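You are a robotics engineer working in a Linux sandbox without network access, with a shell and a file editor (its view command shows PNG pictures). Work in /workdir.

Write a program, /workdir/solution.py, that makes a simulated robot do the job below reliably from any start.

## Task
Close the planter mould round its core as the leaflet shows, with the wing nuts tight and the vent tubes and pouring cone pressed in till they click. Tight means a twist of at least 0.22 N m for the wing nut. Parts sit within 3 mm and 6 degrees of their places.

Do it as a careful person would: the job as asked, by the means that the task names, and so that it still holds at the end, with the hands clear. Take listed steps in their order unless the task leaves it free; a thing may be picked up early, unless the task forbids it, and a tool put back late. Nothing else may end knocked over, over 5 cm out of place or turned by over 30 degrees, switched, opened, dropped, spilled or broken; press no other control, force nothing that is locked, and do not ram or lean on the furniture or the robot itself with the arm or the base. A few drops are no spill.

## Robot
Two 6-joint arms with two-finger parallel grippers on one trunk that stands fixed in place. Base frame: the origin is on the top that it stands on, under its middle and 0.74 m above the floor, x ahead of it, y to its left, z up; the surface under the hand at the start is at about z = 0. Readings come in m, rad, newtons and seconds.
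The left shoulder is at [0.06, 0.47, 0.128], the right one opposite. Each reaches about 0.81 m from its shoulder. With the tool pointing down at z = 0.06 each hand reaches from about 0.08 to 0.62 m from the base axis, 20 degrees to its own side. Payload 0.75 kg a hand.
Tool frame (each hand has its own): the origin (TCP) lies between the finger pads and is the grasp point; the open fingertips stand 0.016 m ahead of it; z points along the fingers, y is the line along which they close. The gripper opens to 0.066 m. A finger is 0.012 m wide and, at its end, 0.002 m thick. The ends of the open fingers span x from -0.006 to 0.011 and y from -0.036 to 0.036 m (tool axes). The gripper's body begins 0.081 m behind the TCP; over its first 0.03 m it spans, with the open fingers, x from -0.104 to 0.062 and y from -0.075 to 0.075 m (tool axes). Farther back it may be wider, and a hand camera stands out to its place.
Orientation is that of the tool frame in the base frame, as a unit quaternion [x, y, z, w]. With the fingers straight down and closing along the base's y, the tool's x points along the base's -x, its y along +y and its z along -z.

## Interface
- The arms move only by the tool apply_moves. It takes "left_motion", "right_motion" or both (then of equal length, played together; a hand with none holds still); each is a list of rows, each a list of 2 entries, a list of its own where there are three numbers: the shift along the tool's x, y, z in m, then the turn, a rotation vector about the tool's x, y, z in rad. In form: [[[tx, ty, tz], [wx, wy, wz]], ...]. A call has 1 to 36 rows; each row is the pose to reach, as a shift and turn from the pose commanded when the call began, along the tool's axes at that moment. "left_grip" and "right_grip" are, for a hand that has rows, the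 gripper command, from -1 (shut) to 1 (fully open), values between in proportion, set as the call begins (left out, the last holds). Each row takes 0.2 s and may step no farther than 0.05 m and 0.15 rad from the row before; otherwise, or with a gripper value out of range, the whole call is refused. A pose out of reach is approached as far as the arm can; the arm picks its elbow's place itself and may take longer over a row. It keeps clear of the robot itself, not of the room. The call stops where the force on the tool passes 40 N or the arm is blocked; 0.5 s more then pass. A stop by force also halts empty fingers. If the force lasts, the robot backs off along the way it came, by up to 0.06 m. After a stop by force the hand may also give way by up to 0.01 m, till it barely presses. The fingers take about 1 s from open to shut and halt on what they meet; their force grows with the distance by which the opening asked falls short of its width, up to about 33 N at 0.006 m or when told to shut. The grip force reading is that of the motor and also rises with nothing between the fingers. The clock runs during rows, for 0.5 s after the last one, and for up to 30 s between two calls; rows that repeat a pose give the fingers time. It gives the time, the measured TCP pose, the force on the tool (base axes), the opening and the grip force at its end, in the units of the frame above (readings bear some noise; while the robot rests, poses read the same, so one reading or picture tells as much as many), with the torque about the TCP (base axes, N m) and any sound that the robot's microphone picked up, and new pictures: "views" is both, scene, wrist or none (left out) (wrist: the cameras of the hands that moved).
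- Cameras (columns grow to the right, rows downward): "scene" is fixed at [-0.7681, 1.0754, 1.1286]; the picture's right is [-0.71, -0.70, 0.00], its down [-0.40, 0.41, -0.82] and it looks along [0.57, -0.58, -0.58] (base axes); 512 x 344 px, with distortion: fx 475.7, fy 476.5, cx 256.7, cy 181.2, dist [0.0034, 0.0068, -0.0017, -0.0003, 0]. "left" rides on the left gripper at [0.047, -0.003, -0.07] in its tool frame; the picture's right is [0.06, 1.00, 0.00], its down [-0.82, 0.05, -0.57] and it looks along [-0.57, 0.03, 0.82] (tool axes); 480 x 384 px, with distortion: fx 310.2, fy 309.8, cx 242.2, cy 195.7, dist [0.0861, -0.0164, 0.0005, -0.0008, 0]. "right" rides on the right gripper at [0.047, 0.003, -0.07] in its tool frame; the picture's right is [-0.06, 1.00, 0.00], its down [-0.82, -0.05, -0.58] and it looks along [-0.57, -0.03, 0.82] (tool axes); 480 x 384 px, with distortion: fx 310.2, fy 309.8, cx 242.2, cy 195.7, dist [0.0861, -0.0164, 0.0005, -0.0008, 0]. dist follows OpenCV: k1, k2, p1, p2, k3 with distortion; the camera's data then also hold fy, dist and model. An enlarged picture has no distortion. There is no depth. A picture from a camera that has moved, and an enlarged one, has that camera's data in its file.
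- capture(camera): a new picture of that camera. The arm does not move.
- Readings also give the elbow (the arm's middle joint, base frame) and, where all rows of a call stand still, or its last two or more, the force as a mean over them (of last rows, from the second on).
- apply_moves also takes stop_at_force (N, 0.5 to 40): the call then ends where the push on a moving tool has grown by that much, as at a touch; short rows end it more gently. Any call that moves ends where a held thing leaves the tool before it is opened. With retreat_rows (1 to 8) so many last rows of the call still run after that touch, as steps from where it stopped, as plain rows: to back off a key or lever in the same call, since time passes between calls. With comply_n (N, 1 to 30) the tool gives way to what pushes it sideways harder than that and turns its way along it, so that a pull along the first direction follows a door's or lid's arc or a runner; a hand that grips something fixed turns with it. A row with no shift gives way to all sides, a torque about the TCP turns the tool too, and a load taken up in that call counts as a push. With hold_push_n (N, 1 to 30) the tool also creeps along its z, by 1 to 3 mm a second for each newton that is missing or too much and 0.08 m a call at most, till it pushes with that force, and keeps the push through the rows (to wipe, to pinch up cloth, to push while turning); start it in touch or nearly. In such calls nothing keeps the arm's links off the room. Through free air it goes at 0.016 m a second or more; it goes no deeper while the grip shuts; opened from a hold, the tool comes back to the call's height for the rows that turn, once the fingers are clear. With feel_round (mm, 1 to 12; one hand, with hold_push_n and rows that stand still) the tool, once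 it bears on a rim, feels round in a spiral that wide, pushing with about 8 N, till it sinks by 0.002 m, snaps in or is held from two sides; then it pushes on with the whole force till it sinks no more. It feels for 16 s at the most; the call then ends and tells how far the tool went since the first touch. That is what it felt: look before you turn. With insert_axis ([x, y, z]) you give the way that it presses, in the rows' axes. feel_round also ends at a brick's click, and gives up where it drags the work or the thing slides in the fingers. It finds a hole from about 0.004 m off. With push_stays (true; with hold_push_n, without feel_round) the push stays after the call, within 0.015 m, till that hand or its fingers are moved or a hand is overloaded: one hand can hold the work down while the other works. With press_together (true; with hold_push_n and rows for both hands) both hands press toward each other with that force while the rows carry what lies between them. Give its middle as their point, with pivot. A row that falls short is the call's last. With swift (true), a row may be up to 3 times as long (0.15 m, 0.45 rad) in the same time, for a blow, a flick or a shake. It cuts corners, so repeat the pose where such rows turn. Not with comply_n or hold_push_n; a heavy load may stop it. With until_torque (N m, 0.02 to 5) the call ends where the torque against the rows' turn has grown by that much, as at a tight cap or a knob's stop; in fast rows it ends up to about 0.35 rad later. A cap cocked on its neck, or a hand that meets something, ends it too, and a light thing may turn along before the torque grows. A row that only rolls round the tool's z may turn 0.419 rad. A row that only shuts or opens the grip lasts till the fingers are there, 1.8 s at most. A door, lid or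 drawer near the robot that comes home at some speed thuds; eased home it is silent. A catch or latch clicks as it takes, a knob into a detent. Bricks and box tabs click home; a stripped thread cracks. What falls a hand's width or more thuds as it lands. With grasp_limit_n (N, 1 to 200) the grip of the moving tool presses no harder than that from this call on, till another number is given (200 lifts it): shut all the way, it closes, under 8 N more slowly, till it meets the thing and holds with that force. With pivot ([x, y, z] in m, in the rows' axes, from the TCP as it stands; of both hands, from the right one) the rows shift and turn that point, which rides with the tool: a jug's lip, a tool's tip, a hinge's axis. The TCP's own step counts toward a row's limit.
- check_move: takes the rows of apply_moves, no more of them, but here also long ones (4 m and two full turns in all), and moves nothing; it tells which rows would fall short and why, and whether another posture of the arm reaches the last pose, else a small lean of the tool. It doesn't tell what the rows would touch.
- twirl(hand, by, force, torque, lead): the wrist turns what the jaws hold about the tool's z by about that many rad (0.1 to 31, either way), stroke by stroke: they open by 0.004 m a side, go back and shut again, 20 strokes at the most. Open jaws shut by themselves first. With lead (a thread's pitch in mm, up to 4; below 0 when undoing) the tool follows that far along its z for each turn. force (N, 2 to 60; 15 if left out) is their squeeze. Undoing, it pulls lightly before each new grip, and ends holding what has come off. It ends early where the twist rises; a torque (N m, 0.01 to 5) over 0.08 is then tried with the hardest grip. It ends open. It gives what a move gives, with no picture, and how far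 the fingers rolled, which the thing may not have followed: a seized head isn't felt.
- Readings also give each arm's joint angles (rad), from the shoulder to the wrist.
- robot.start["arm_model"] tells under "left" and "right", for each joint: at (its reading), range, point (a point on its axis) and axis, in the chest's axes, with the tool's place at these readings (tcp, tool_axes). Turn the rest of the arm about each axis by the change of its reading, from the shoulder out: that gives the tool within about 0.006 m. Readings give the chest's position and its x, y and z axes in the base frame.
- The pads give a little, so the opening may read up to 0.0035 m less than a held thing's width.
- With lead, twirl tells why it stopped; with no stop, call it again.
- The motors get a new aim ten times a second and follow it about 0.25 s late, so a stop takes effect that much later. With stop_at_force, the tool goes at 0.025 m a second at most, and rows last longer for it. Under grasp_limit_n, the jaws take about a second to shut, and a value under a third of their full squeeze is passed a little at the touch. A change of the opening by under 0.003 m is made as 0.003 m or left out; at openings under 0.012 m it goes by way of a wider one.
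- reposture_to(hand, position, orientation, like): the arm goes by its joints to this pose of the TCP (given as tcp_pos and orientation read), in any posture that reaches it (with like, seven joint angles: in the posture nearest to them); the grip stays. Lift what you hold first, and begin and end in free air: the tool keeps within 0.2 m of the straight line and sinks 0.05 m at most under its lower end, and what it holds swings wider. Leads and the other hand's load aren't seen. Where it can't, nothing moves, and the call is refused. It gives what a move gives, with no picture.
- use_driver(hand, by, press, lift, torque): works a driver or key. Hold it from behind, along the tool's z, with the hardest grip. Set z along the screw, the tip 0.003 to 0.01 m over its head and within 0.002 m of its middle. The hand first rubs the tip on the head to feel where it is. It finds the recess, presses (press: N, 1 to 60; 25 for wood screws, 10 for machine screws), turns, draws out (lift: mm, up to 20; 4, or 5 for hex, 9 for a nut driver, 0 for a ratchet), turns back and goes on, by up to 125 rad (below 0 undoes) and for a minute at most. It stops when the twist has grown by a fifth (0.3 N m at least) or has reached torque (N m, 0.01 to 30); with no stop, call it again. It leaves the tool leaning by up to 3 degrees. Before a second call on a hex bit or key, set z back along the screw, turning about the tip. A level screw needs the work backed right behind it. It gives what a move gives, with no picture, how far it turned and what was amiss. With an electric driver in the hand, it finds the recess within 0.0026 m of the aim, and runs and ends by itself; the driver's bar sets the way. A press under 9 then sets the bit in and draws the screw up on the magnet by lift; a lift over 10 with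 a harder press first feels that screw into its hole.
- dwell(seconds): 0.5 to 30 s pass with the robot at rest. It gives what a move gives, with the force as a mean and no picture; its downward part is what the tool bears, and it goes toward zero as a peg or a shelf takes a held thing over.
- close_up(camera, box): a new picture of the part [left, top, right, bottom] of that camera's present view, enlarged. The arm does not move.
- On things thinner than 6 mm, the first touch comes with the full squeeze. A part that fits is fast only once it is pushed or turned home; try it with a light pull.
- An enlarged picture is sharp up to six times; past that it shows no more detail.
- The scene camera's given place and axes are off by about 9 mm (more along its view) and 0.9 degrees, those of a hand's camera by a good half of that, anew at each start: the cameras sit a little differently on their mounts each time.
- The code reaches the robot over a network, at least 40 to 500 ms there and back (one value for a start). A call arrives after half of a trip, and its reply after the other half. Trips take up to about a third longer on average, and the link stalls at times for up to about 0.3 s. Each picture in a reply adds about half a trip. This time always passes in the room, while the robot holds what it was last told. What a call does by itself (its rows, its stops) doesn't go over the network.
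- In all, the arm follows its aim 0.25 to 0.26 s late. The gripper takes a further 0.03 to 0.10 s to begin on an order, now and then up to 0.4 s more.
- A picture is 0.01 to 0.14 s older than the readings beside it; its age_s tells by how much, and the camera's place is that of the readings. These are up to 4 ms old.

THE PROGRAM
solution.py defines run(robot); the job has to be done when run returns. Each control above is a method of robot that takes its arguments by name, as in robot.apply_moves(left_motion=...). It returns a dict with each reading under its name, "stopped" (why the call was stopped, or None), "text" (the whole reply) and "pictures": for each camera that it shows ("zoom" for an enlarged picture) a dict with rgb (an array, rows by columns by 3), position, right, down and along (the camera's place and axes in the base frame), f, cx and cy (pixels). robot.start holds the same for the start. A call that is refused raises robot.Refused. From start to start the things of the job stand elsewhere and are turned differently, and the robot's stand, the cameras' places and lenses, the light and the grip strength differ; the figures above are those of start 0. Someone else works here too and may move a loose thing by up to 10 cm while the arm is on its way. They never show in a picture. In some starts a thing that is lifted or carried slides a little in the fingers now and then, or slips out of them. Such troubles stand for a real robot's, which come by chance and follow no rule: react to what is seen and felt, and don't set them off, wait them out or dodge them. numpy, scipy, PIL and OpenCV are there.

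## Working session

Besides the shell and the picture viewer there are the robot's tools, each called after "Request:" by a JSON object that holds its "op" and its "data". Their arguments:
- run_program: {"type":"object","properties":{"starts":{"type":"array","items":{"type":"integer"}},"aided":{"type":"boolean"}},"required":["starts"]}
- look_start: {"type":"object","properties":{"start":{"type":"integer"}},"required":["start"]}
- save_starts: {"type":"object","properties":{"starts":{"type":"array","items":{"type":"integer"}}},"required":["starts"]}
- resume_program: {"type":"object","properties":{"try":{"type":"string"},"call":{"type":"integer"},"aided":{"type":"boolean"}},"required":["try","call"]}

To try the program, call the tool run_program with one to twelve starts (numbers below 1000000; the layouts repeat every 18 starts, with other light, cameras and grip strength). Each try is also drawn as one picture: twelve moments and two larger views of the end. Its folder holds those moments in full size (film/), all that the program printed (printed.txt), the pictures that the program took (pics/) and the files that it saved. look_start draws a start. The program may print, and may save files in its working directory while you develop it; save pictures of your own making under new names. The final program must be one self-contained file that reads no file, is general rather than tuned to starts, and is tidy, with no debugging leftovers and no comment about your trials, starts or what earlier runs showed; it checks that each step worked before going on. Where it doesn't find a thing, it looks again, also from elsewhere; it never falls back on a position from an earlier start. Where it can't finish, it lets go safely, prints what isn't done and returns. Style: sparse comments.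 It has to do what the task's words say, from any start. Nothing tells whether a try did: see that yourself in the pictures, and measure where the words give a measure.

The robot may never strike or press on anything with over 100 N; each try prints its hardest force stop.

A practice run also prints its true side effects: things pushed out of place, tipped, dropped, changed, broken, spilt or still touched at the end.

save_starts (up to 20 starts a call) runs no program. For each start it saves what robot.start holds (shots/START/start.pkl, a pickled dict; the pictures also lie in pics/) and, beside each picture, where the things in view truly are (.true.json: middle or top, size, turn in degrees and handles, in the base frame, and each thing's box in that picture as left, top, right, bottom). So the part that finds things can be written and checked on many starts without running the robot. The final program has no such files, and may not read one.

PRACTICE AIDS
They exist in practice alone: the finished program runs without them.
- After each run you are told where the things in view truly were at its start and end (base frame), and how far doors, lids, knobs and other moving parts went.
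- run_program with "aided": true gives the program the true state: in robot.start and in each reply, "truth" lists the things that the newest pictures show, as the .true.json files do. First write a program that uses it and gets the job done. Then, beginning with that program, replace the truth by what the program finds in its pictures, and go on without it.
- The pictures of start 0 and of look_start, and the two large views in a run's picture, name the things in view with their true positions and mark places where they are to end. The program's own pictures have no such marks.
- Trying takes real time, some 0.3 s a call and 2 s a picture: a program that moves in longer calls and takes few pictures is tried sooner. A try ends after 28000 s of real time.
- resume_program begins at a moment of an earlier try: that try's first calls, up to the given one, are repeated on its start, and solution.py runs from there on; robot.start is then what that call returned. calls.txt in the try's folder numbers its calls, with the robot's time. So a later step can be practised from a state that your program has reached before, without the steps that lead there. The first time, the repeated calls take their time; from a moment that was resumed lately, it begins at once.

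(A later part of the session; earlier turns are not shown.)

```bash
cd /workdir; cat src/b_vision.py src/g_find.py; cat dev/lab.py dev/full.py dev/eng.py
```

```text
# ---------------------------------------------------------------- pictures

def ramp(x, lo, hi):
    return np.clip((x - lo) / (hi - lo), 0, 1)


def band(x, a, b, c, d):
    return np.minimum(ramp(x, a, b), 1 - ramp(x, c, d))


def likeness(rgb):
    """How well each pixel (0..1, table grey at 0.4) agrees with each colour class."""
    hsv = cv2.cvtColor(rgb.reshape(-1, 1, 3).astype(np.float32), cv2.COLOR_RGB2HSV)
    h, s, v = hsv.reshape(rgb.shape).transpose(rgb.ndim - 1, *range(rgb.ndim - 1))
    h = wrap(h - 120, 360) + 120
    lit = ramp(v, 0.04, 0.1)
    out = np.zeros((11,) + h.shape, np.float32)
    out[ANY] = 1
    out[STEEL] = 1 - ramp(s, 0.3, 0.7) * 0.7
    out[ORANGE] = band(h, -25, -5, 26, 33) * ramp(s, 0.18, 0.4) * lit
    out[YELLOW] = band(h, 29, 37, 58, 75) * ramp(s, 0.17, 0.33) * lit
    out[GREEN] = band(h, 80, 105, 165, 185) * ramp(s, 0.15, 0.35) * ramp(v, 0.02, 0.06)
    out[BLUE] = band(h, 190, 203, 235, 255) * ramp(s, 0.2, 0.38) * lit
    out[BLACK] = (1 - ramp(v, 0.24, 0.48)) * (1 - ramp(s * v, 0.06, 0.12))
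    out[WHITE] = ramp(v, 0.2, 0.42) * (1 - ramp(s, 0.25, 0.4))
    out[WOOD] = band(h, 16, 23, 35, 42) * band(s, 0.25, 0.38, 0.7, 0.82) * lit
    out[HOLE] = 1 - 0.7 * ramp(s * v, 0.15, 0.35)
    out[LINER] = np.maximum(out[ORANGE], 0.4 * out[YELLOW])
    return out


def table_gain(rgb):
    """Factors for the colour channels that bring the grey table to 0.4."""
    a = rgb.reshape(-1, 3)[::5].astype(float)
    grey = a[(np.ptp(a, axis=1) < 0.25 * a.max(1)) & (a.max(1) > 45)]
    return 0.4 / np.median(grey if len(grey) else a + 1, 0)


class View:
    """An undistorted picture with its pinhole data."""

    def __init__(self, pic, gain):
        self.rgb = cv2.GaussianBlur(pic["rgb"].astype(np.float32) * np.float32(gain), (0, 0), 0.7)
        self.f, self.c = pic["f"], np.array([pic["cx"], pic["cy"]]) - 0.5
        self.size = np.array(self.rgb.shape[1::-1])

    def project(self, P):
        return self.c + self.f * P[..., :2] / np.maximum(P[..., 2:], 1e-3)

    def rays(self, uv):
        d = (np.asarray(uv, float) - self.c) / self.f
        return np.concatenate([d, np.ones_like(d[..., :1])], -1)

    def inside(self, uv, margin=0):
        return ((uv >= margin) & (uv <= self.size - 1 - margin)).all(-1)

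    def sample(self, uv):
        grid = uv.reshape(len(uv), -1, 2).astype(np.float32)
        out = cv2.remap(self.rgb, grid, None, cv2.INTER_LINEAR, borderMode=cv2.BORDER_REPLICATE)
        return out.reshape(uv.shape[:-1] + (3,))


class Stage:
    """Meshes placed in a camera's frame, for ray casting."""

    def __init__(self, placed):
        tri, colour = [], []
        for mesh, T in placed:
            t = apply(T, mesh.V)[mesh.F]
            keep = (((mesh.N @ T[:3, :3].T) * t[:, 0]).sum(1) < 0) & (t[:, :, 2].min(1) > 0.004)
            tri.append(t[keep])
            colour.append(mesh.C[keep])
        tri = np.concatenate(tri)
        self.colour = np.concatenate(colour)
        self.w = 1 / tri[:, :, 2]
        self.xy = tri[:, :, :2] * self.w[:, :, None]
        self.lo, self.hi = self.xy.min(1).astype(np.float32), self.xy.max(1).astype(np.float32)

    def cast(self, xy):
        """Depth and colour of the nearest face along each ray (x, y, 1)."""
        near = np.nonzero(((self.hi >= xy.min(0)) & (self.lo <= xy.max(0))).all(1))[0]
        lo, hi = self.lo[near], self.hi[near]
        x, y = xy.astype(np.float32).T[:, :, None]
        i, k = np.nonzero((x >= lo[:, 0]) & (x <= hi[:, 0]) & (y >= lo[:, 1]) & (y <= hi[:, 1]))
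        k = near[k]
        d = self.xy[k] - xy[i, None]
        b = d[:, [1, 2, 0], 0] * d[:, [2, 0, 1], 1] - d[:, [1, 2, 0], 1] * d[:, [2, 0, 1], 0]
        hit = (b <= 0).all(1) & (b.sum(1) < 0)
        i, k, b = i[hit], k[hit], b[hit]
        w = (b * self.w[k]).sum(1) / b.sum(1)
        order = np.argsort(w)
        depth, colour = np.full(len(xy), np.inf), np.full(len(xy), ANY)
        depth[i[order]], colour[i[order]] = 1 / w[order], self.colour[k[order]]
        return depth, colour


class Edges:
    """Points on a mesh's visible edges and the picture's edges near each of them."""

    def __init__(self, view, mesh, T, stage, reach, count=260):
        self.view = view
        V = apply(T, mesh.V)
        facing = ((mesh.N @ T[:3, :3].T) * V[mesh.F[:, 0]]).sum(1) < 0
        i, j, a, b = mesh.E.T
        use = (facing[a] != facing[b]) | (mesh.crease & facing[a])
        use = np.nonzero(use & (mesh.W > 0) & (np.maximum(V[i, 2], V[j, 2]) > 0.02))[0]
        length = norm(view.project(V[i[use]]) - view.project(V[j[use]]), axis=1)
        ends = np.r_[0, np.cumsum(np.minimum(length, 1500))]
        at = np.arange(1.0, ends[-1], max(4.0, ends[-1] / (8 * count)))
        k = np.searchsorted(ends, at, "right") - 1
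        edge, t = use[k], (at - ends[k]) / (ends[k + 1] - ends[k])
        A, B = V[i[edge]], V[j[edge]]
        P = A + t[:, None] * (B - A)
        uv = view.project(P)
        along = unit(view.project(P + 1e-4 * unit(B - A)) - uv)
        normal = along[:, ::-1] * [1, -1]
        ok = np.nonzero(view.inside(uv, 4) & (P[:, 2] > 0.02))[0]
        sides = np.zeros((2, len(P)), int)
        if len(ok):
            rays = np.concatenate([view.rays(uv[ok] + s * normal[ok]) for s in (-1.5, 1.5, 0)])
            depth, colour = (x.reshape(3, -1) for x in stage.cast(rays[:, :2]))
            sides[:, ok] = colour[:2]
            ok = ok[depth[2] > P[ok, 2] - 4e-4]
        ok = ok[np.unique(np.linspace(0, len(ok) - 1, min(count, len(ok))).astype(int))]
        self.edge, self.t, self.sides = edge[ok], t[ok], sides[:, ok]
        self.P, self.uv, self.normal = apply(inv(T), P[ok]), uv[ok], normal[ok]
        self.weight = mesh.W[self.edge]
        self.offsets = self.scores = np.zeros((0, 5))
        if len(ok):
            self.search(along[ok], int(reach))

    def search(self, along, reach):
        s = np.arange(-reach - 4, reach + 5)
        across = self.uv[:, None] + s[:, None] * self.normal[:, None]
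        line = self.view.sample(across[:, None] + np.arange(-2, 3)[:, None, None] * along[:, None, None])
        line = line.mean(1)
        tone = np.sqrt(line + 0.01)
        g = norm(tone[:, 2:] - tone[:, :-2], axis=2)
        before, peak, after = g[:, 2:-4], g[:, 3:-3], g[:, 4:-2]
        like, rows = likeness(line), np.arange(len(line))
        a, b = self.sides
        # The glossy tubes mirror the lid along their outline.
        fit_a, fit_b = (np.where(((own == BLUE) & (other == YELLOW))[:, None], 1 - like[YELLOW], like[own, rows])
                        for own, other in ((a, b), (b, a)))
        agree = fit_a[:, 1:-7] * fit_b[:, 7:-1]
        for colour, other, stray in ((a, b, fit_a[:, 7:-1]), (b, a, fit_b[:, 1:-7])):
            marked = np.isin(colour, (ORANGE, YELLOW, GREEN, BLUE)) & np.isin(other, (ANY, STEEL, BLACK))
            marked |= (colour == BLACK) & (other == ANY)
            agree = agree * (1 - 0.85 * stray * marked[:, None])
        score = peak ** 2 / (peak ** 2 + 0.03 ** 2) * (0.03 + agree) * (peak >= before) * (peak > after)
        score *= self.view.inside(across[:, 4:-4], 2)
        best = np.argsort(-score, 1)[:, :5]
        lo, mid, hi = (np.take_along_axis(x, best, 1) for x in (before, peak, after))
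        self.offsets = best - reach + np.clip(0.5 * (hi - lo) / (2 * mid - lo - hi + 1e-9), -0.5, 0.5)
        self.scores = np.take_along_axis(score, best, 1)

    def match(self, P, sigma):
        """For points P in the camera's frame: pixels to go along the normal, and the strength of the edge there."""
        gone = ((self.view.project(P) - self.uv) * self.normal).sum(1)
        d = self.offsets - gone[:, None]
        p = self.scores * np.exp(-0.5 * (d / sigma) ** 2)
        total = p.sum(1)
        return (p * d).sum(1) / (total + 1e-12), total

    def equations(self, T, sigma):
        """Normal equations for a small motion (shift, turn) of the mesh in its own frame."""
        P = apply(T, self.P)
        d, strength = self.match(P, sigma)
        self.sure, self.strength = strength / (strength + 0.12), np.minimum(strength, 1)
        n = np.c_[self.normal, -(self.normal * P[:, :2]).sum(1) / P[:, 2]] * (self.view.f / P[:, 2:])
        n = n @ T[:3, :3]
        J = np.c_[n, np.cross(self.P, n)]
        w = self.sure * self.weight / (4 + sigma ** 2 + (0.5 * MM * self.view.f / P[:, 2]) ** 2)
        return J.T @ (J * w[:, None]), J.T @ (d * w)
# ---------------------------------------------------------------- finding things

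ENOUGH = 0.45       # share of a thing's edges that a picture has to bear out


def clues(shot):
    """For each colour class, how much each pixel speaks for it; grey things show by their contrast."""
    view = shot.view
    size = max(5, int(5 * MM * view.f / shot.camera()[2, 3]) | 1)
    out = likeness(view.rgb)
    out[WHITE] *= ramp(view.rgb.min(2), 0.45, 0.62)
    contrast = cv2.morphologyEx(np.sqrt(view.rgb.mean(2)), cv2.MORPH_GRADIENT, np.ones((size, size)))
    coloured = cv2.dilate(out[[ORANGE, GREEN, BLUE]].max(0), np.ones((size + 2, size + 2)))
    out[STEEL] = ramp(contrast, 0.04, 0.14) * (1 - coloured)
    return out


def silhouette(shot, placed, floor=0.0):
    """Where the fingers are in a picture, and what stands higher than a floor."""
    mask = np.zeros(shot.view.size[::-1], np.uint8)
    C = inv(shot.camera())
    stage = Stage(shot.fingers() + [(m, C @ T) for m, T in placed] + [(FINGERS[0], shift(z=-1))])
    high = apply(shot.camera(), np.dstack([stage.xy, np.ones_like(stage.w)]) / stage.w[..., None])[..., 2].max(1)
    uv = shot.view.c + shot.view.f * stage.xy[high > floor + 0.004]
    for corners in np.round(np.clip(uv, -9000, 9000)).astype(np.int32):
        cv2.fillConvexPoly(mask, corners, 1)
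    return cv2.dilate(mask, np.ones((7, 7), np.uint8))


def seeing(shots, point, within=1.05):
    """The shots that show a point, the nearest to their middle first."""
    off = [abs((shot.pixels(point) / shot.view.size - [0.5, 0.45]) * 2).max() for shot in shots]
    return [shots[k] for k in np.argsort(off) if off[k] < within]


class Search:
    """Looks for things in several pictures at once: every place on the table is tried against the colours seen
    along the rays through it, and the best places are checked by fitting the thing's edges."""

    CELL = 0.003

    def __init__(self, shots, lo=(-0.04, -0.6), hi=(0.69, 0.6), floor=0.0):
        self.shots, self.clues, self.floor = shots, [clues(shot) for shot in shots], floor
        self.chance = np.random.default_rng(0)
        self.ground = np.mgrid[lo[0] - 0.06:hi[0] + 0.06:self.CELL, lo[1] - 0.06:hi[1] + 0.06:self.CELL]
        self.ground = self.ground.transpose(1, 2, 0)
        self.within = ((self.ground > lo) & (self.ground < hi)).all(2) & (norm(self.ground, axis=2) > 0.1)

    def level(self, z):
        return np.dstack([self.ground, np.full(self.within.shape, self.floor + z)])

    def layer(self, maps, z):
        total, P = 0, self.level(z)
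        for shot, picture in zip(self.shots, maps):
            uv = np.clip(shot.pixels(P), -9, 9000).astype(np.float32)
            total = total + cv2.remap(picture, uv, None, cv2.INTER_LINEAR)
        return total[..., 0] / np.maximum(total[..., 1], 1)

    def votes(self, kind, rest, maps):
        """Yaws and, for each, how well the thing would explain the colours at every place."""
        P = apply(rest, kind.marks)
        levels = np.linspace(P[:, 2].max(), P[:, 2].min(), min(5, int(np.ptp(P[:, 2]) / 0.012) + 1), endpoint=False)
        if np.ptp(P[:, 2]) < 0.025:
            slices = [(self.layer(maps, np.percentile(P[:, 2], 75)), P)]
        else:
            slices = [(self.layer(maps, z), P[abs(P[:, 2] - z) < 0.0065]) for z in levels]
        yaws = np.arange(0, 360 / (kind.order or 360) if abs(rest[2, 2]) > 0.99 else 360, 15) * DEG
        if kind is LEAFLET:
            yaws = np.arange(-12, 13, 6) * DEG
        half = int(norm(P[:, :2], axis=1).max() / self.CELL) + 6
        scores = np.zeros((len(yaws),) + self.within.shape, np.float32)
        for score, yaw in zip(scores, yaws):
            for layer, points in slices:
                inside = np.zeros((2 * half + 1,) * 2, np.float32)
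                i, j = np.round(apply(turn(z=yaw), points)[:, :2] / self.CELL).astype(int).T + half
                inside[i, j] = 1
                halo = cv2.dilate(inside, np.ones((9, 9))) - cv2.dilate(inside, np.ones((5, 5)))
                score += cv2.filter2D(layer, -1, inside / inside.sum() - 0.7 * halo / halo.sum()) / len(slices)
        return yaws, scores

    def best_views(self, kind, pose, free):
        """The shots that show most of a thing, the best first."""
        P, worth = apply(pose, kind.points[::len(kind.points) // 40 + 1]), []
        for shot, mask in zip(self.shots, free):
            uv = shot.pixels(P)
            u, v = uv[shot.view.inside(uv, 3)].astype(int).T
            worth.append((mask[v, u].sum() / len(P)) ** 2 * shot.view.f / norm(P[0] - shot.camera()[:3, 3]))
        return [self.shots[k] for k in np.argsort(worth)[::-1] if worth[k] > 0.4 * max(worth)]

    @staticmethod
    def fit(kind, guess, shot, known, error, count):
        centre = apply(guess, kind.centre)
        near = [(m, T) for m, T in known if norm(apply(T, m.V.mean(0)) - centre) < 0.2]
        axes = flat(*centre[:2], heading(guess[:, 2]), centre[2])
        sway = (0.3, 0.3) if abs(guess[2, 2]) > 0.9 else (8, 2)
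        return Fit(kind.mesh, guess, [shot], axes, (8, 8, 1, *sway, 15), error, near, count)

    def check(self, kind, guesses, views, known):
        """The guess that fits best, each picture for itself since they agree only to some millimetres."""
        error, options = 0.002 + 0.03 * max(kind.size), []
        rough = sorted((self.fit(kind, g, views[0], known, error, 50) for g in guesses), key=lambda f: -f.support)
        for first in rough:
            if len(options) < 3 and all(kind.differ(first.pose, o.pose) > 0.003 for o in options):
                fits = [self.fit(kind, first.pose, shot, known, error, 120) for shot in views[:3]]
                best = max(fits, key=lambda f: f.support * f.seen ** 0.3)
                best.support = (2 * best.support + np.mean([f.support for f in fits])) / 3
                options.append(best)
        return max(options, key=lambda f: f.support)

    def variants(self, kind, pose, rests):
        """Other ways in which a thing might lie at about the same place."""
        centre, scatter = apply(pose, kind.centre)[:2], self.chance.normal
        return [flat(*scatter(centre, 0.003), heading(pose[:, 2]) - heading(rest[:, 2]) + scatter(yaw, 8) * DEG, self.floor)
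                @ rest for rest in rests if abs(rest[2, 2]) < 0.9 for yaw in (-45, -20, 0, 0, 20, 45, 90, 160, 200, 270)]

    def find(self, kind, count, known, tries=3, fallen=False):
        """Fits for up to `count` things besides the known ones, and the failed candidates, the best first."""
        holders = [(m, T) for m, T in known if kind in (CLIP, TUBE) and (m.C == WOOD).all() and not self.floor]
< truncated lines 293-312 >
...acant &= norm(self.ground - peak, axis=2) > 0.004 + 0.5 * np.sort(kind.size)[1]
            guesses = [(s[near].max(), flat(*self.ground[near][s[near].argmax()], yaw, self.floor) @ rest)
                       for rest, (yaws, scores) in zip(rests, ballots) for yaw, s in zip(yaws, scores)]
            guesses = sorted(guesses, key=lambda o: -o[0])[:max(24, 12 * len(rests))]
            guesses = [g for v, g in guesses if v > 0.8 * vote - 0.05]
            views = self.best_views(kind, guesses[0], free)
            if not views:
                continue
            others = known + [(kind.mesh, f.pose) for f in good]
            fit = self.check(kind, guesses, views, others)
            for _ in range(3):
                if fallen and 0.35 < fit.support < 0.65:
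                    fit = self.check(kind, self.variants(kind, fit.pose, rests) + [fit.pose], views, others)
            fit.vote, fit.centre = vote, apply(fit.pose, kind.centre)
            twins = [f for f in found if norm(f.centre - fit.centre) < 0.004 + 0.6 * min(kind.size)]
            if all(fit.support > f.support for f in twins):
                found = sorted([f for f in found if f not in twins] + [fit], key=lambda f: -f.support)
            if fit.support > ENOUGH:
                vacant &= Map([(kind.mesh, fit.pose)]).gaps(self.level(0)) > 0.003
        return found
"""dev harness: checkpoints, logging, truth seeds"""
from eng import *
import copyreg, time, traceback, os
KINDS={k.name:k for k in list(globals().values()) if isinstance(k,Kind)}
def _kind(n): return KINDS[n]
copyreg.pickle(Kind,lambda k:(_kind,(k.name,)))
def _view(u8,d):
    v=View.__new__(View); v.__dict__.update(d); v.rgb=u8.astype(np.float32); return v
copyreg.pickle(View,lambda v:(_view,(v.rgb.astype(np.float16),{k:x for k,x in v.__dict__.items() if k!='rgb'})))
def say(*a):
    with open('o.txt','a') as f: print(' '.join(' '.join(str(x).split()) if isinstance(x,np.ndarray) else str(x) for x in a),file=f)
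def U(T): return np.round(untwist(T)*np.repeat([1e3,1/DEG],3),1)+0.0
import eng; eng.U=U
class Rob:
    def __init__(s,robot,n=0,start=None):
        s.r=robot; s.n=n; s.Refused=robot.Refused; s.start=start or robot.start; s.log=[]; s.truth={}; s.truths=[]; s.time=0; s.wall=0
    def __getattr__(s,name):
        if name.startswith('__'): raise AttributeError(name)
        def f(**k):
            t=time.time(); out=getattr(s.r,name)(**k); s.n+=1; s.wall+=time.time()-t
            s.time=out.get('time_s',s.time)
            if 'truth' in out:
                s.truth=out['truth']
                if name=='close_up': s.truths.append(s.truth)
            s.log.append((s.n,name,k,dict({a:b for a,b in out.items() if a!='pictures' and (a!='truth' or name=='close_up')},cams={c:{a:b for a,b in p.items() if a!='rgb'} for c,p in out.get('pictures',{}).items()})))
            known=('time_s','left_','right_','chest ')
            extra=[l for l in out['text'].split('\n') if l and not l.startswith(known) and 'of its own' not in l and 'joints allow' not in l and not l.startswith('truth')]
            if extra or out['stopped']: name=='capture' or say('   [%d %s]'%(s.n,name),out['stopped'] or '',' | '.join(extra)[:400])
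            return out
        return f
    def __reduce__(s): return (dict,(dict(n=s.n,start=s.start),))
def checkpoint(job,name):
    os.makedirs('/workdir/ck',exist_ok=True)
    pickle.dump(job,open('/workdir/ck/%s.pkl'%name,'wb'))
    say('== checkpoint',name,os.path.basename(os.getcwd()),'call',job.robot.n,'t=%.0f'%job.robot.time)
def restore(robot,name):
    job=pickle.load(open('/workdir/ck/%s.pkl'%name,'rb'))
    job.robot=Rob(robot,**job.robot)
    for a in job.arms: a.robot=job.robot
    return job
def snap(job,tag,shots,*fits):
    ims=[draw(s.view,[e for f in fits for e in f.edges if e.view is s.view]) for s in shots]
    cv2.imwrite('d_%04d_%s.jpg'%(job.robot.n,tag.replace(' ','')),np.hstack(ims))
def rel(a,b,c): O=frame(c); return U(inv(a@O)@b@O)
def note(self,what,*a):
    sp=lambda f:'%.2f/%d'%(f.support,f.seen)
    if what=='cal': pass
    elif what=='first': say('  first',a[0].name,'%.2f %.2f'%(a[1].vote,a[1].quality),U(a[1].pose))
    elif what=='calibrated': say('  misfit %.1f %.1f'%(np.median(a[0].misfit),a[0].misfit.max()),U(self.plate.pose))
    elif what=='found':
        if a[1]: say('  found',a[0].name,'|'.join('%.2f (%.2f,%.2f)'%(f.support,*f.centre[:2]) for f in a[1][:a[0].count+1]))
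    elif what=='stock': cv2.imwrite('top.png',top(self,a[0]))
    elif what=='step':
        n=sum(t.done for t in self.things); say('== step',n,a[0].name,'call',self.robot.n,'t=%.0f'%self.robot.time); pickle.dump(self,open('ck_%d.pkl'%n if not os.path.exists('ck_%d.pkl'%n) else 'ck_%d_%d.pkl'%(n,self.robot.n),'wb'))
    elif what=='mould':
        fit,shot=a; say('  mould',sp(fit),U(inv(self.plate.pose)@fit.pose)); snap(self,'m',[shot],fit,*[f for f in getattr(note,'held',[]) if f.edges[0].view is shot.view])
    elif what=='held':
        arm,firm,slid,shot=a; t=shot.tool(); say('  held',sp(firm),U(inv(t)@firm.pose@inv(arm.grasp)),sp(slid),U(inv(t)@slid.pose@inv(arm.grasp))); note.held=[slid if slid.support>firm.support+.1 else firm]
    elif what=='examine':
        thing,fits,shot,plate=a; ref=plate@thing.seat if thing.seat is not None else thing.pose
        say('  examine',*[x for f in fits for x in (sp(f),rel(ref,f.pose,thing.kind.centre*[1,1,0]))]); snap(self,'x',[shot],fits[0])
    elif what=='locate':
        thing,fits,best,shot=a; say('  locate',[sp(f) for f in fits],U(inv(frame(thing.centre()))@best.pose@inv(thing.pose)@frame(thing.centre()))); snap(self,'l',[shot],best)
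    elif what=='go':
        if a[2]<0.008: say('  go',a[0],np.round(a[1],2),'gap %.0f'%(a[2]*1e3),a[3])
    else: say(' ',what,*a)
def top(job,shots):
    G=np.mgrid[.72:-.08:-.001,.66:-.66:-.001].transpose(1,2,0); P=np.dstack([G,np.full(G.shape[:2],.01)]); best=np.full(G.shape[:2],9.); im=np.zeros(G.shape[:2]+(3,),np.float32)
    for sh in shots:
        uv=sh.pixels(P).astype(np.float32); free=cv2.remap(np.float32(1-silhouette(sh,[])),uv,None,cv2.INTER_NEAREST)
        d=np.where(free>0,norm(P[...,:2]-sh.camera()[:2,3],axis=2),9); m=d<best; best[m]=d[m]; im[m]=cv2.remap(sh.view.rgb,uv,None,cv2.INTER_LINEAR)[m]
    im=(np.clip(im*1.4,0,1)*255).astype(np.uint8)[:,:,::-1].copy()
    for t in job.things:
        for p in t.points()[t.points()[:,2]<.02][::2]: cv2.circle(im,(int((.66-p[1])*1e3),int((.72-p[0])*1e3)),1,(0,255,0),-1)
    return im
def resume(robot,path):
    job=pickle.load(open('/workdir/runs/'+path,'rb')); job.robot=Rob(robot,**job.robot)
    for a in job.arms: a.robot=job.robot
    return job
Hands.note=note
def truth_pose(t):
    x,y,z=t['centre']; yaw=t['yaw']*DEG; n=t['name']
    if n=='mould plate': return PLATE,flat(x,y,yaw)
    if n=='mould core': return CORE,flat(x,y,0)
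    if n=='mould quarter': return QUARTER,flat(x,y,yaw)@shift(-.061)
    if n=='flange clip': return CLIP,flat(x,y,yaw,.005)
    if n=='mould lid': return LID,flat(x,y,yaw)
    if n=='wing nut': return NUT,flat(x,y,yaw,.009)@turn(x=np.pi/2)@shift(z=-.0115)
    if n=='vent tube': return TUBE,flat(x,y,yaw+np.pi/2,.0065)@turn(x=np.pi/2)@shift(z=-.0245)
    if n=='pouring cone': return CONE,flat(x,y,0)
def watchdog(cpu=2500,wall=4500):
    import threading
    t0=time.time(); c0=time.process_time()
    def watch():
        while True:
            threading.Event().wait(5)
            if time.process_time()-c0>cpu or time.time()-t0>wall: say('WATCHDOG'); os._exit(1)
    threading.Thread(target=watch,daemon=True).start()
def guarded(f):
    def run(robot):
        box=[]; t=time.time(); watchdog(); pickle.dump(robot.start,open('start.pkl','wb'))
        try: f(robot,box)
        except Exception: say(traceback.format_exc())
        if box:
            r=box[0].robot; pickle.dump(r.log,open('log.pkl','wb'))
            say('calls',r.n,'sim %.0f'%r.time,'wall %.0f'%(time.time()-t),'in calls %.0f'%r.wall,'cpu %.0f'%time.process_time())
    return run

def truths(job,name):
    return [(t['centre'],t['yaw'],t['tilt']) for t in job.robot.truth if name in t['name']]

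import json
class Replay:
    """gives back a run's replies in order, whatever is asked"""
    class Refused(Exception): pass
    def __init__(s,folder):
        s.folder=folder; s.log=pickle.load(open(folder+'/log.pkl','rb')); s.start=pickle.load(open(folder+'/start.pkl','rb')); s.k=0
        s.files=sorted((f for f in glob.glob(folder+'/pics/*.png') if '/000_' not in f),key=lambda f:int(os.path.basename(f).split('_')[0]))
    def __getattr__(s,name):
        def f(**k):
            n,nm,args,out=s.log[s.k]; s.k+=1; assert nm==name,(n,nm,name)
            out=dict(out,pictures={})
            for cam in out['cams']: out['pictures'][cam]=dict(out['cams'][cam],rgb=cv2.imread(s.files.pop(0))[:,:,::-1].copy())
            return out
        return f
def all_truths(lists):
    out={}
    for L in lists:
        for t in L: out[t['name'],round(t['centre'][0],2),round(t['centre'][1],2)]=t
    return list(out.values())
class Run:
    """offline access to a run's pictures"""
    def __init__(s,name,ck=None):
        s.folder='/workdir/runs/'+name.strip('/'); s.log=pickle.load(open(s.folder+'/log.pkl','rb'))
        s.by={n:(nm,a,o) for n,nm,a,o in s.log}
        fs=sorted((f for f in glob.glob(s.folder+'/pics/*.png') if '/000_' not in f),key=lambda f:int(os.path.basename(f).split('_')[0]))
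        s.pics=dict(zip([n for n,nm,a,o in s.log for c in o['cams']],fs))
        s.load(ck)
    def load(s,ck=None):
        s.job=pickle.load(open(s.folder+'/ck_%d.pkl'%ck if ck is not None else sorted(glob.glob(s.folder+'/ck_*.pkl'))[0],'rb')); return s.job
    def shot(s,n):
        nm,a,o=s.by[n]; arm=[x for x in s.job.arms if x.side==a['camera']][0]
        for k in range(n,0,-1):
            if k in s.by and arm.side+'_tcp_pos' in s.by[k][2]: arm.read(s.by[k][2]); break
        return Shot(arm,dict(o['cams']['zoom'],rgb=cv2.imread(s.pics[n])[:,:,::-1].copy()))
    def truth(s,n,name=''):
        return [t for t in s.by[n][2].get('truth',[]) if name in t['name']]
class Abort(BaseException): pass
_note=note
def capped(self,what,*a):
    _note(self,what,*a)
    if what=='TROUBLE':
        capped.n+=1; say('    truth',[(t['name'][-7:],t['centre'],t['tilt']) for t in self.robot.truth if t['tilt'] not in (0,90)][:4])
        if capped.n>capped.most or self.robot.time>capped.time: raise RuntimeError('dev cap')
capped.n=0; capped.most=9; capped.time=2500
Hands.note=capped
import sys; sys.path.insert(0,'/workdir/dev')
from lab import *
@guarded
def run(robot,box):
    job=Job(Rob(robot)); box.append(job)
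    try:
        job.get_ready(); job.build()
    except Trouble as t: say('GAVE UP',t)
    job.finish(); say('LEFT',[(k.name,job.undone(k)) for k in SEATS if job.undone(k)])
import glob, pickle, os, sys
for _f in sorted(glob.glob('/workdir/src/[a-y]_*.py')):
    exec(compile(open(_f).read(), _f, 'exec'), globals())
np.set_printoptions(precision=4, suppress=True, linewidth=200)

def load(run):
    return pickle.load(open(glob.glob('/workdir/runs/%03d_*/log.pkl'%run)[0],'rb'))
def campose(pic):
    R=np.c_[pic['right'],pic['down'],pic['along']]
    u,_,vt=np.linalg.svd(R)
    return frame(pic['position'],u@vt)
def zooms(log):
    """list of dict(tag, cam, pic, state)"""
    out=[]; st={}; tag=None
    for n,k,o in log:
        if n=='note': tag=k['tag']; continue
        st={**st,**{a:b for a,b in o.items() if a!='pictures'}}
        if n=='close_up': out.append(dict(tag=tag,cam=k['camera'],pic=o['pictures']['zoom'],state=st,box=k['box']))
    return out
def gain_of(rgb):
    a=rgb.reshape(-1,3).astype(float); m=a.max(1); s=(m-a.min(1))/(m+1)
    g=a[(s<0.25)&(m>50)]
    g=np.median(g,0)
    return 0.4/g
def draw(view, edges, scale=1, bright=1.5):
    im=(np.clip(view.rgb*bright,0,1)**0.85*255).astype(np.uint8)[:,:,::-1].copy()
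    im=cv2.resize(im,None,fx=scale,fy=scale,interpolation=cv2.INTER_CUBIC)
    for e in edges:
        sure=getattr(e,'sure',np.ones(len(e.uv)))
        for p,s in zip(getattr(e,'now',e.uv),sure):
            q=np.round(((p+0.5)*scale-0.5)*16).astype(int)
            cv2.circle(im,(int(q[0]),int(q[1])),12 if scale<2 else 16,(0,255,0) if s>0.5 else (255,0,255),-1,cv2.LINE_AA,4)
    return im
def montage(ims,cols,path,labels=None):
    H=max(i.shape[0] for i in ims); W=max(i.shape[1] for i in ims)
    ims=[np.pad(i,((0,H-i.shape[0]),(0,W-i.shape[1]),(0,0))) for i in ims]
    for k,i in enumerate(ims): cv2.putText(i,str(labels[k] if labels else k),(3,14),0,.5,(0,255,255),1)
    while len(ims)%cols: ims.append(np.zeros_like(ims[0]))
    cv2.imwrite(path,np.vstack([np.hstack(ims[i:i+cols]) for i in range(0,len(ims),cols)]))

def shapefit(build, par, free, views, Ts, sched=(12,8,5,3,2,1.5,1.2), prior=None, count=500, verbose=True, others=None, fix=None):
    """bundle: per-view pose + shared shape parameters"""
    par=dict(par); Ts=[T.copy() for T in Ts]; p0=dict(par); T0=[T.copy() for T in Ts]
    nf=len(free); N=nf+6*len(views)
    for sigma in sched:
        m=build(**par)
        dV=[]
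        for k in free:
            q=dict(par); q[k]+=0.01; dV.append((build(**q).V-m.V)/0.01)
        es=[Edges(v,m,T,Stage([(m,T)]+(others(i) if others else [])),max(4,2.5*sigma),count) for i,(v,T) in enumerate(zip(views,Ts))]
        dp=np.zeros(nf)
        for it in range(4):
            H=np.zeros((N,N)); g=np.zeros(N)
            for i,(e,T) in enumerate(zip(es,Ts)):
                if not len(e.P): continue
                a,b=m.E[e.edge,0],m.E[e.edge,1]
                D=np.array([d[a]+e.t[:,None]*(d[b]-d[a]) for d in dV]).reshape(nf,len(a),3)
                Pm=e.P+np.tensordot(dp,D,1)
                P=apply(T,Pm); d,sure=e.match(P,sigma); e.sure=sure; e.now=e.view.project(P); e.res=d
                n=np.c_[e.normal,-(e.normal*P[:,:2]).sum(1)/P[:,2]]*(e.view.f/P[:,2:]); n=n@T[:3,:3]
                J=np.c_[(D*n).sum(2).T,n,np.cross(Pm,n)]
                w=sure*e.weight/(1+sigma**2)
                idx=np.r_[np.arange(nf),nf+6*i+np.arange(6)]
                H[np.ix_(idx,idx)]+=J.T@(J*w[:,None]); g[idx]+=J.T@(d*w)
            for i in range(len(views)):
                s=np.array(prior if prior is not None else [.01]*3+[.05]*3); idx=nf+6*i+np.arange(6)
                H[idx,idx]+=1/s**2; g[idx]-=untwist(inv(T0[i])@Ts[i])/s**2
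            for j,k in enumerate(free):
                H[j,j]+=1/1.0**2; g[j]-=(par[k]+dp[j]-p0[k])/1.0**2
            x=np.linalg.solve(H,g)
            dp+=x[:nf]
            for i in range(len(views)): Ts[i]=Ts[i]@twist(x[nf+6*i:nf+6*i+6])
        for j,k in enumerate(free): par[k]+=dp[j]
    C=np.sqrt(np.diag(inv(H)))
    if verbose:
        print({k:'%.2f+-%.2f'%(par[k],C[j]) for j,k in enumerate(free)})
        print('quality',np.round([e.quality() for e in es],2),'rms',np.round([np.sqrt((e.res**2@e.sure)/e.sure.sum()) for e in es],2))
    return par,Ts,es
```

```bash
cd /workdir; cat dev/t_calls.py; cat dev/sum.sh; ls runs | grep 044; grep -n "pop" runs/044_start18/o.txt runs/044_start28/o.txt runs/044_start30/o.txt | head; tail -40 runs/044_start18/o.txt
```

```text
from lab import *
import sys
r=Run(sys.argv[1]); side=sys.argv[4]; arm=[a for a in r.job.arms if a.side==side][0]
for n in range(int(sys.argv[2]),int(sys.argv[3])):
    if n not in r.by: continue
    nm,a,o=r.by[n]
    if side+'_tcp_pos' in o:
        arm.read(o); m=a.get(side+'_motion',[])
        print(n,nm,np.round(arm.q,2),np.round(arm.tool[:3,3]*1e3,1),np.round(arm.tool[:3,2],2),np.round(arm.tool[:3,1],2),o[side+'_ft_force'],o[side+'_finger_gap'],len(m),m and np.round(np.array(m[-1][0])*1e3,1),{k:v for k,v in a.items() if 'motion' not in k and k not in('position','orientation','like','hand','insert_axis')},o.get('heard') or '')
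    else: print(n,nm)
#!/bin/bash
# sum.sh RUN : short account of a batch
for d in /workdir/runs/$1_*; do echo "#### $(basename $d)"; grep -E "^==|TROUBLE|GAVE|^LEFT|^calls|Trace|Error|left the tool|thud|crack|out of reach|trouble" $d/o.txt | awk '/^==/{printf "%s%s:%s ", (nl?"":""), $3, substr($NF,3); nl=1; next} {if(nl)print ""; nl=0; print substr($0,1,110)}' | uniq -c | sed 's/^ *1 //'; done
044_start18
044_start20
044_start24
044_start25
044_start28
044_start30
044_start31
044_start32
044_start35
044_start39
044_start40
044_start45
runs/044_start18/o.txt:644:   [884 apply_moves]  heard: pop
runs/044_start28/o.txt:613:   [819 apply_moves]  heard: pop, pop
runs/044_start30/o.txt:634:   [847 apply_moves]  heard: pop
  seen in [ 0. 1.7 -6.1]
  gone 7.8 True
  held 0.65/111 [0. 0. 0. 0.2 0.1 0.3] 0.62/111 [0. 0. 0. 0.1 0. 0.1]
  mould 0.67/155 [-0.1 0.1 -0.1 -0.1 0. -0.1]
  seen in [ 0.3 1.7 -6.1]
  height [-2.9 3.2 1.6] [-0.6 -0.4 1.5]
  mould 0.63/143 [-0.4 -0.6 0.6 0. 0.2 -0.2]
  examine 0.67/98 [0.2 0.2 3.4 0. 0. 0.5] 0.67/98 [0.2 0.2 3.4 0. 0. 0.5] 0.48/87 [ 0.3 5.6 -1.5 10.3 0. -3.1]
   [857 apply_moves]  heard: snap
  pressed 16 [138.6 73.6 158.1] [ 0. 1.4 19.7] 0.0114
  mould 0.69/120 [ 0.1 -0.3 0.6 0.1 0.2 0. ]
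  examine 0.69/102 [ 0. 0.2 1.7 -0.2 0. 0.3] 0.69/102 [ 0. 0.2 1.7 -0.2 0. 0.3] 0.53/87 [ 0.8 4.8 -2.2 9.2 -1.5 1.1]
== step 18 pouring cone call 860 t=1739
  plans [0.3] [77]
  take pouring cone left [ 0.375 -0.028 0.028] 1.0 [-0.09 -0.24 -0.97] 0.2
  locate ['0.96/120', '0.96/120', '0.96/120'] [ 0.2 0.2 1.4 0. 0. -1.3]
  at [-0.3 -0.6 1.5 -0.1 0.1 0.1]
  gap 0.0458 31.6
  held 0.79/220 [-0.4 0.1 0.8 0. -2.3 0. ] 0.83/220 [-0.2 0.2 1.1 0. -4.7 0.1]
  mould 0.56/280 [-0.2 -0.2 0.3 -0.1 0.3 0.2]
  off [ -1.1 -2. -12.9] [-1.6 2.4 0.6]
  held 0.82/220 [-0.2 0.1 -0.3 -0.3 0.2 0. ] 0.83/220 [-0.2 0. -0.3 -0.5 0.4 0.1]
  mould 0.55/286 [-0.2 0.2 0.5 0. 0.4 0.1]
  off [1.9 1.6 0.2] [ 1.7 -1.8 0.1]
  height [ 1.8 -0. 3.1] [ 3.2 -7.6 3.3]
   [879 apply_moves]  the left tool went since the first touch: [0.0019, 0.0011, -0.0009]
  height [ 1.7 0.8 -18.1] [-4.4 -6.6 10.6]
  held 0.90/220 [ 0.4 0. -0.7 -0.6 -0.2 -0.2] 0.91/220 [ 0.4 -0.1 -0.7 -1.3 -0.2 -0.5]
  mould 0.50/235 [ 0.2 -0.5 0.2 -0.1 0.3 0.1]
  seen in [ 1. -0.8 -17. ]
  gone 17.8 True
  pressed 16 [185.8 86.5 179.9] [-5.9 -4.8 19.8] 0.0494
   [882 apply_moves]  heard: snap
  pressed 20 [185.1 85.8 179.1] [-5. -2.6 25.2] 0.0494
  height [1.6 0.8 0.8] [-5. -2.6 25.2]
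   [884 apply_moves]  heard: pop
  mould 0.53/160 [ 0.6 0.3 0.7 -0.1 0.1 0.2]
  examine 0.88/150 [ 0. 0.1 0.8 -0.1 0.6 0.3] 0.88/150 [ 0. 0.1 0.8 -0.1 0.6 0.3] 0.88/150 [ 0.1 0.1 0.9 -0.1 0.6 0.4]
LEFT []
calls 887 sim 1796 wall 2078 in calls 1938 cpu 79
```

```bash
cd /workdir; sed -n 108,135p src/g_find.py; cat tmp/ed.py; cat dev/build.py
```

```text
        return max(options, key=lambda f: f.support)

    def variants(self, kind, pose, rests):
        """Other ways in which a thing might lie at about the same place."""
        centre, scatter = apply(pose, kind.centre)[:2], self.chance.normal
        return [flat(*scatter(centre, 0.003), heading(pose[:, 2]) - heading(rest[:, 2]) + scatter(yaw, 8) * DEG, self.floor)
                @ rest for rest in rests if abs(rest[2, 2]) < 0.9 for yaw in (-45, -20, 0, 0, 20, 45, 90, 160, 200, 270)]

    def find(self, kind, count, known, tries=3, fallen=False):
        """Fits for up to `count` things besides the known ones, and the failed candidates, the best first."""
        holders = [(m, T) for m, T in known if kind in (CLIP, TUBE) and (m.C == WOOD).all() and not self.floor]
        solid = [(m, T) for m, T in known if not holders or (m.C != WOOD).any()]
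        free = [np.float32(1 - silhouette(shot, solid, self.floor)) for shot in self.shots]
        maps = [np.dstack([clue[kind.clue].max(0) * mask, mask]) for clue, mask in zip(self.clues, free)]
        rests = kind.rests + (kind.fallen if fallen else [])
        ballots = [self.votes(kind, rest, maps) for rest in rests]
        sockets = Map(holders + STAND).gaps(self.level(0)) < 0
        for rest, (_, scores) in zip(rests, ballots):
            scores *= sockets == (apply(rest, kind.mesh.V)[:, 2].min() > MM)
        heights, found = Map(solid + STAND), []
        vacant = self.within & (heights.gaps(self.level(0.004)) > (0 if self.floor else 0.003))
        if self.floor:
            vacant &= heights.gaps(self.level(-0.004)) <= 0
        best = np.max([scores.max(0) for _, scores in ballots], 0)
        for _ in range(count + tries):
            vote, peak = (best * vacant).max(), self.ground.reshape(-1, 2)[(best * vacant).argmax()]
            good = [f for f in found if f.support > ENOUGH]
            if vote < 0.1 or len(good) >= count and vote < 0.7 * min(f.vote for f in good[:count]):
import re
def sub(path,old,new,count=1):
    s=open('/workdir/src/'+path).read()
    assert s.count(old)>=1,(path,old[:60])
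    assert count!=1 or s.count(old)==1,('many',path,old[:60])
    open('/workdir/src/'+path,'w').write(s.replace(old,new))
def between(path,a,b,new):
    """replaces from the start of a up to the start of b (or the end)"""
    s=open('/workdir/src/'+path).read()
    assert s.count(a)==1,(path,a,s.count(a))
    i=s.index(a); j=s.index(b,i+1) if b else len(s)
    open('/workdir/src/'+path,'w').write(s[:i]+new+s[j:])
"""concatenates src/*.py into solution.py, without the dev notes"""
import glob, re, ast, sys
HEAD='''"""Closes the planter mould: core, quarters, clips, lid, wing nuts, vent tubes and pouring cone, in that order.

The wrist cameras find the parts by fitting their shapes to the pictures. Each part is seen in the fingers together
with its place before it goes in, and is looked at again after it has been let go.
"""
'''
parts=[open(f).read().strip('\n') for f in sorted(glob.glob('/workdir/src/[a-y]_*.py'))]
text=HEAD+'\n\n\n'.join(parts)+'\n'
tree=ast.parse(text); lines=text.split('\n'); drop=set()
def is_note(n): return isinstance(n,ast.Expr) and isinstance(n.value,ast.Call) and isinstance(n.value.func,ast.Attribute) and n.value.func.attr=='note'
for n in ast.walk(tree):
    if isinstance(n,ast.FunctionDef) and n.name=='note': drop|=set(range(n.lineno-2,n.end_lineno))
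    for field in ('body','orelse'):
        b=getattr(n,field,None)
        if isinstance(b,list) and b:
            if all(is_note(x) for x in b): print('WARNING only notes in block at',b[0].lineno,lines[b[0].lineno-1])
            for x in b:
                if is_note(x): drop|=set(range(x.lineno-1,x.end_lineno))
text='\n'.join(l for k,l in enumerate(lines) if k not in drop)
compile(text,'solution.py','exec')
assert 'note' not in text and not re.search(r'\bU\(',text)
out=sys.argv[1] if len(sys.argv)>1 else '/workdir/solution.py'
open(out,'w').write(text)
print(out,len(text.split('\n')),'lines; longest',max(map(len,text.split('\n'))))
```

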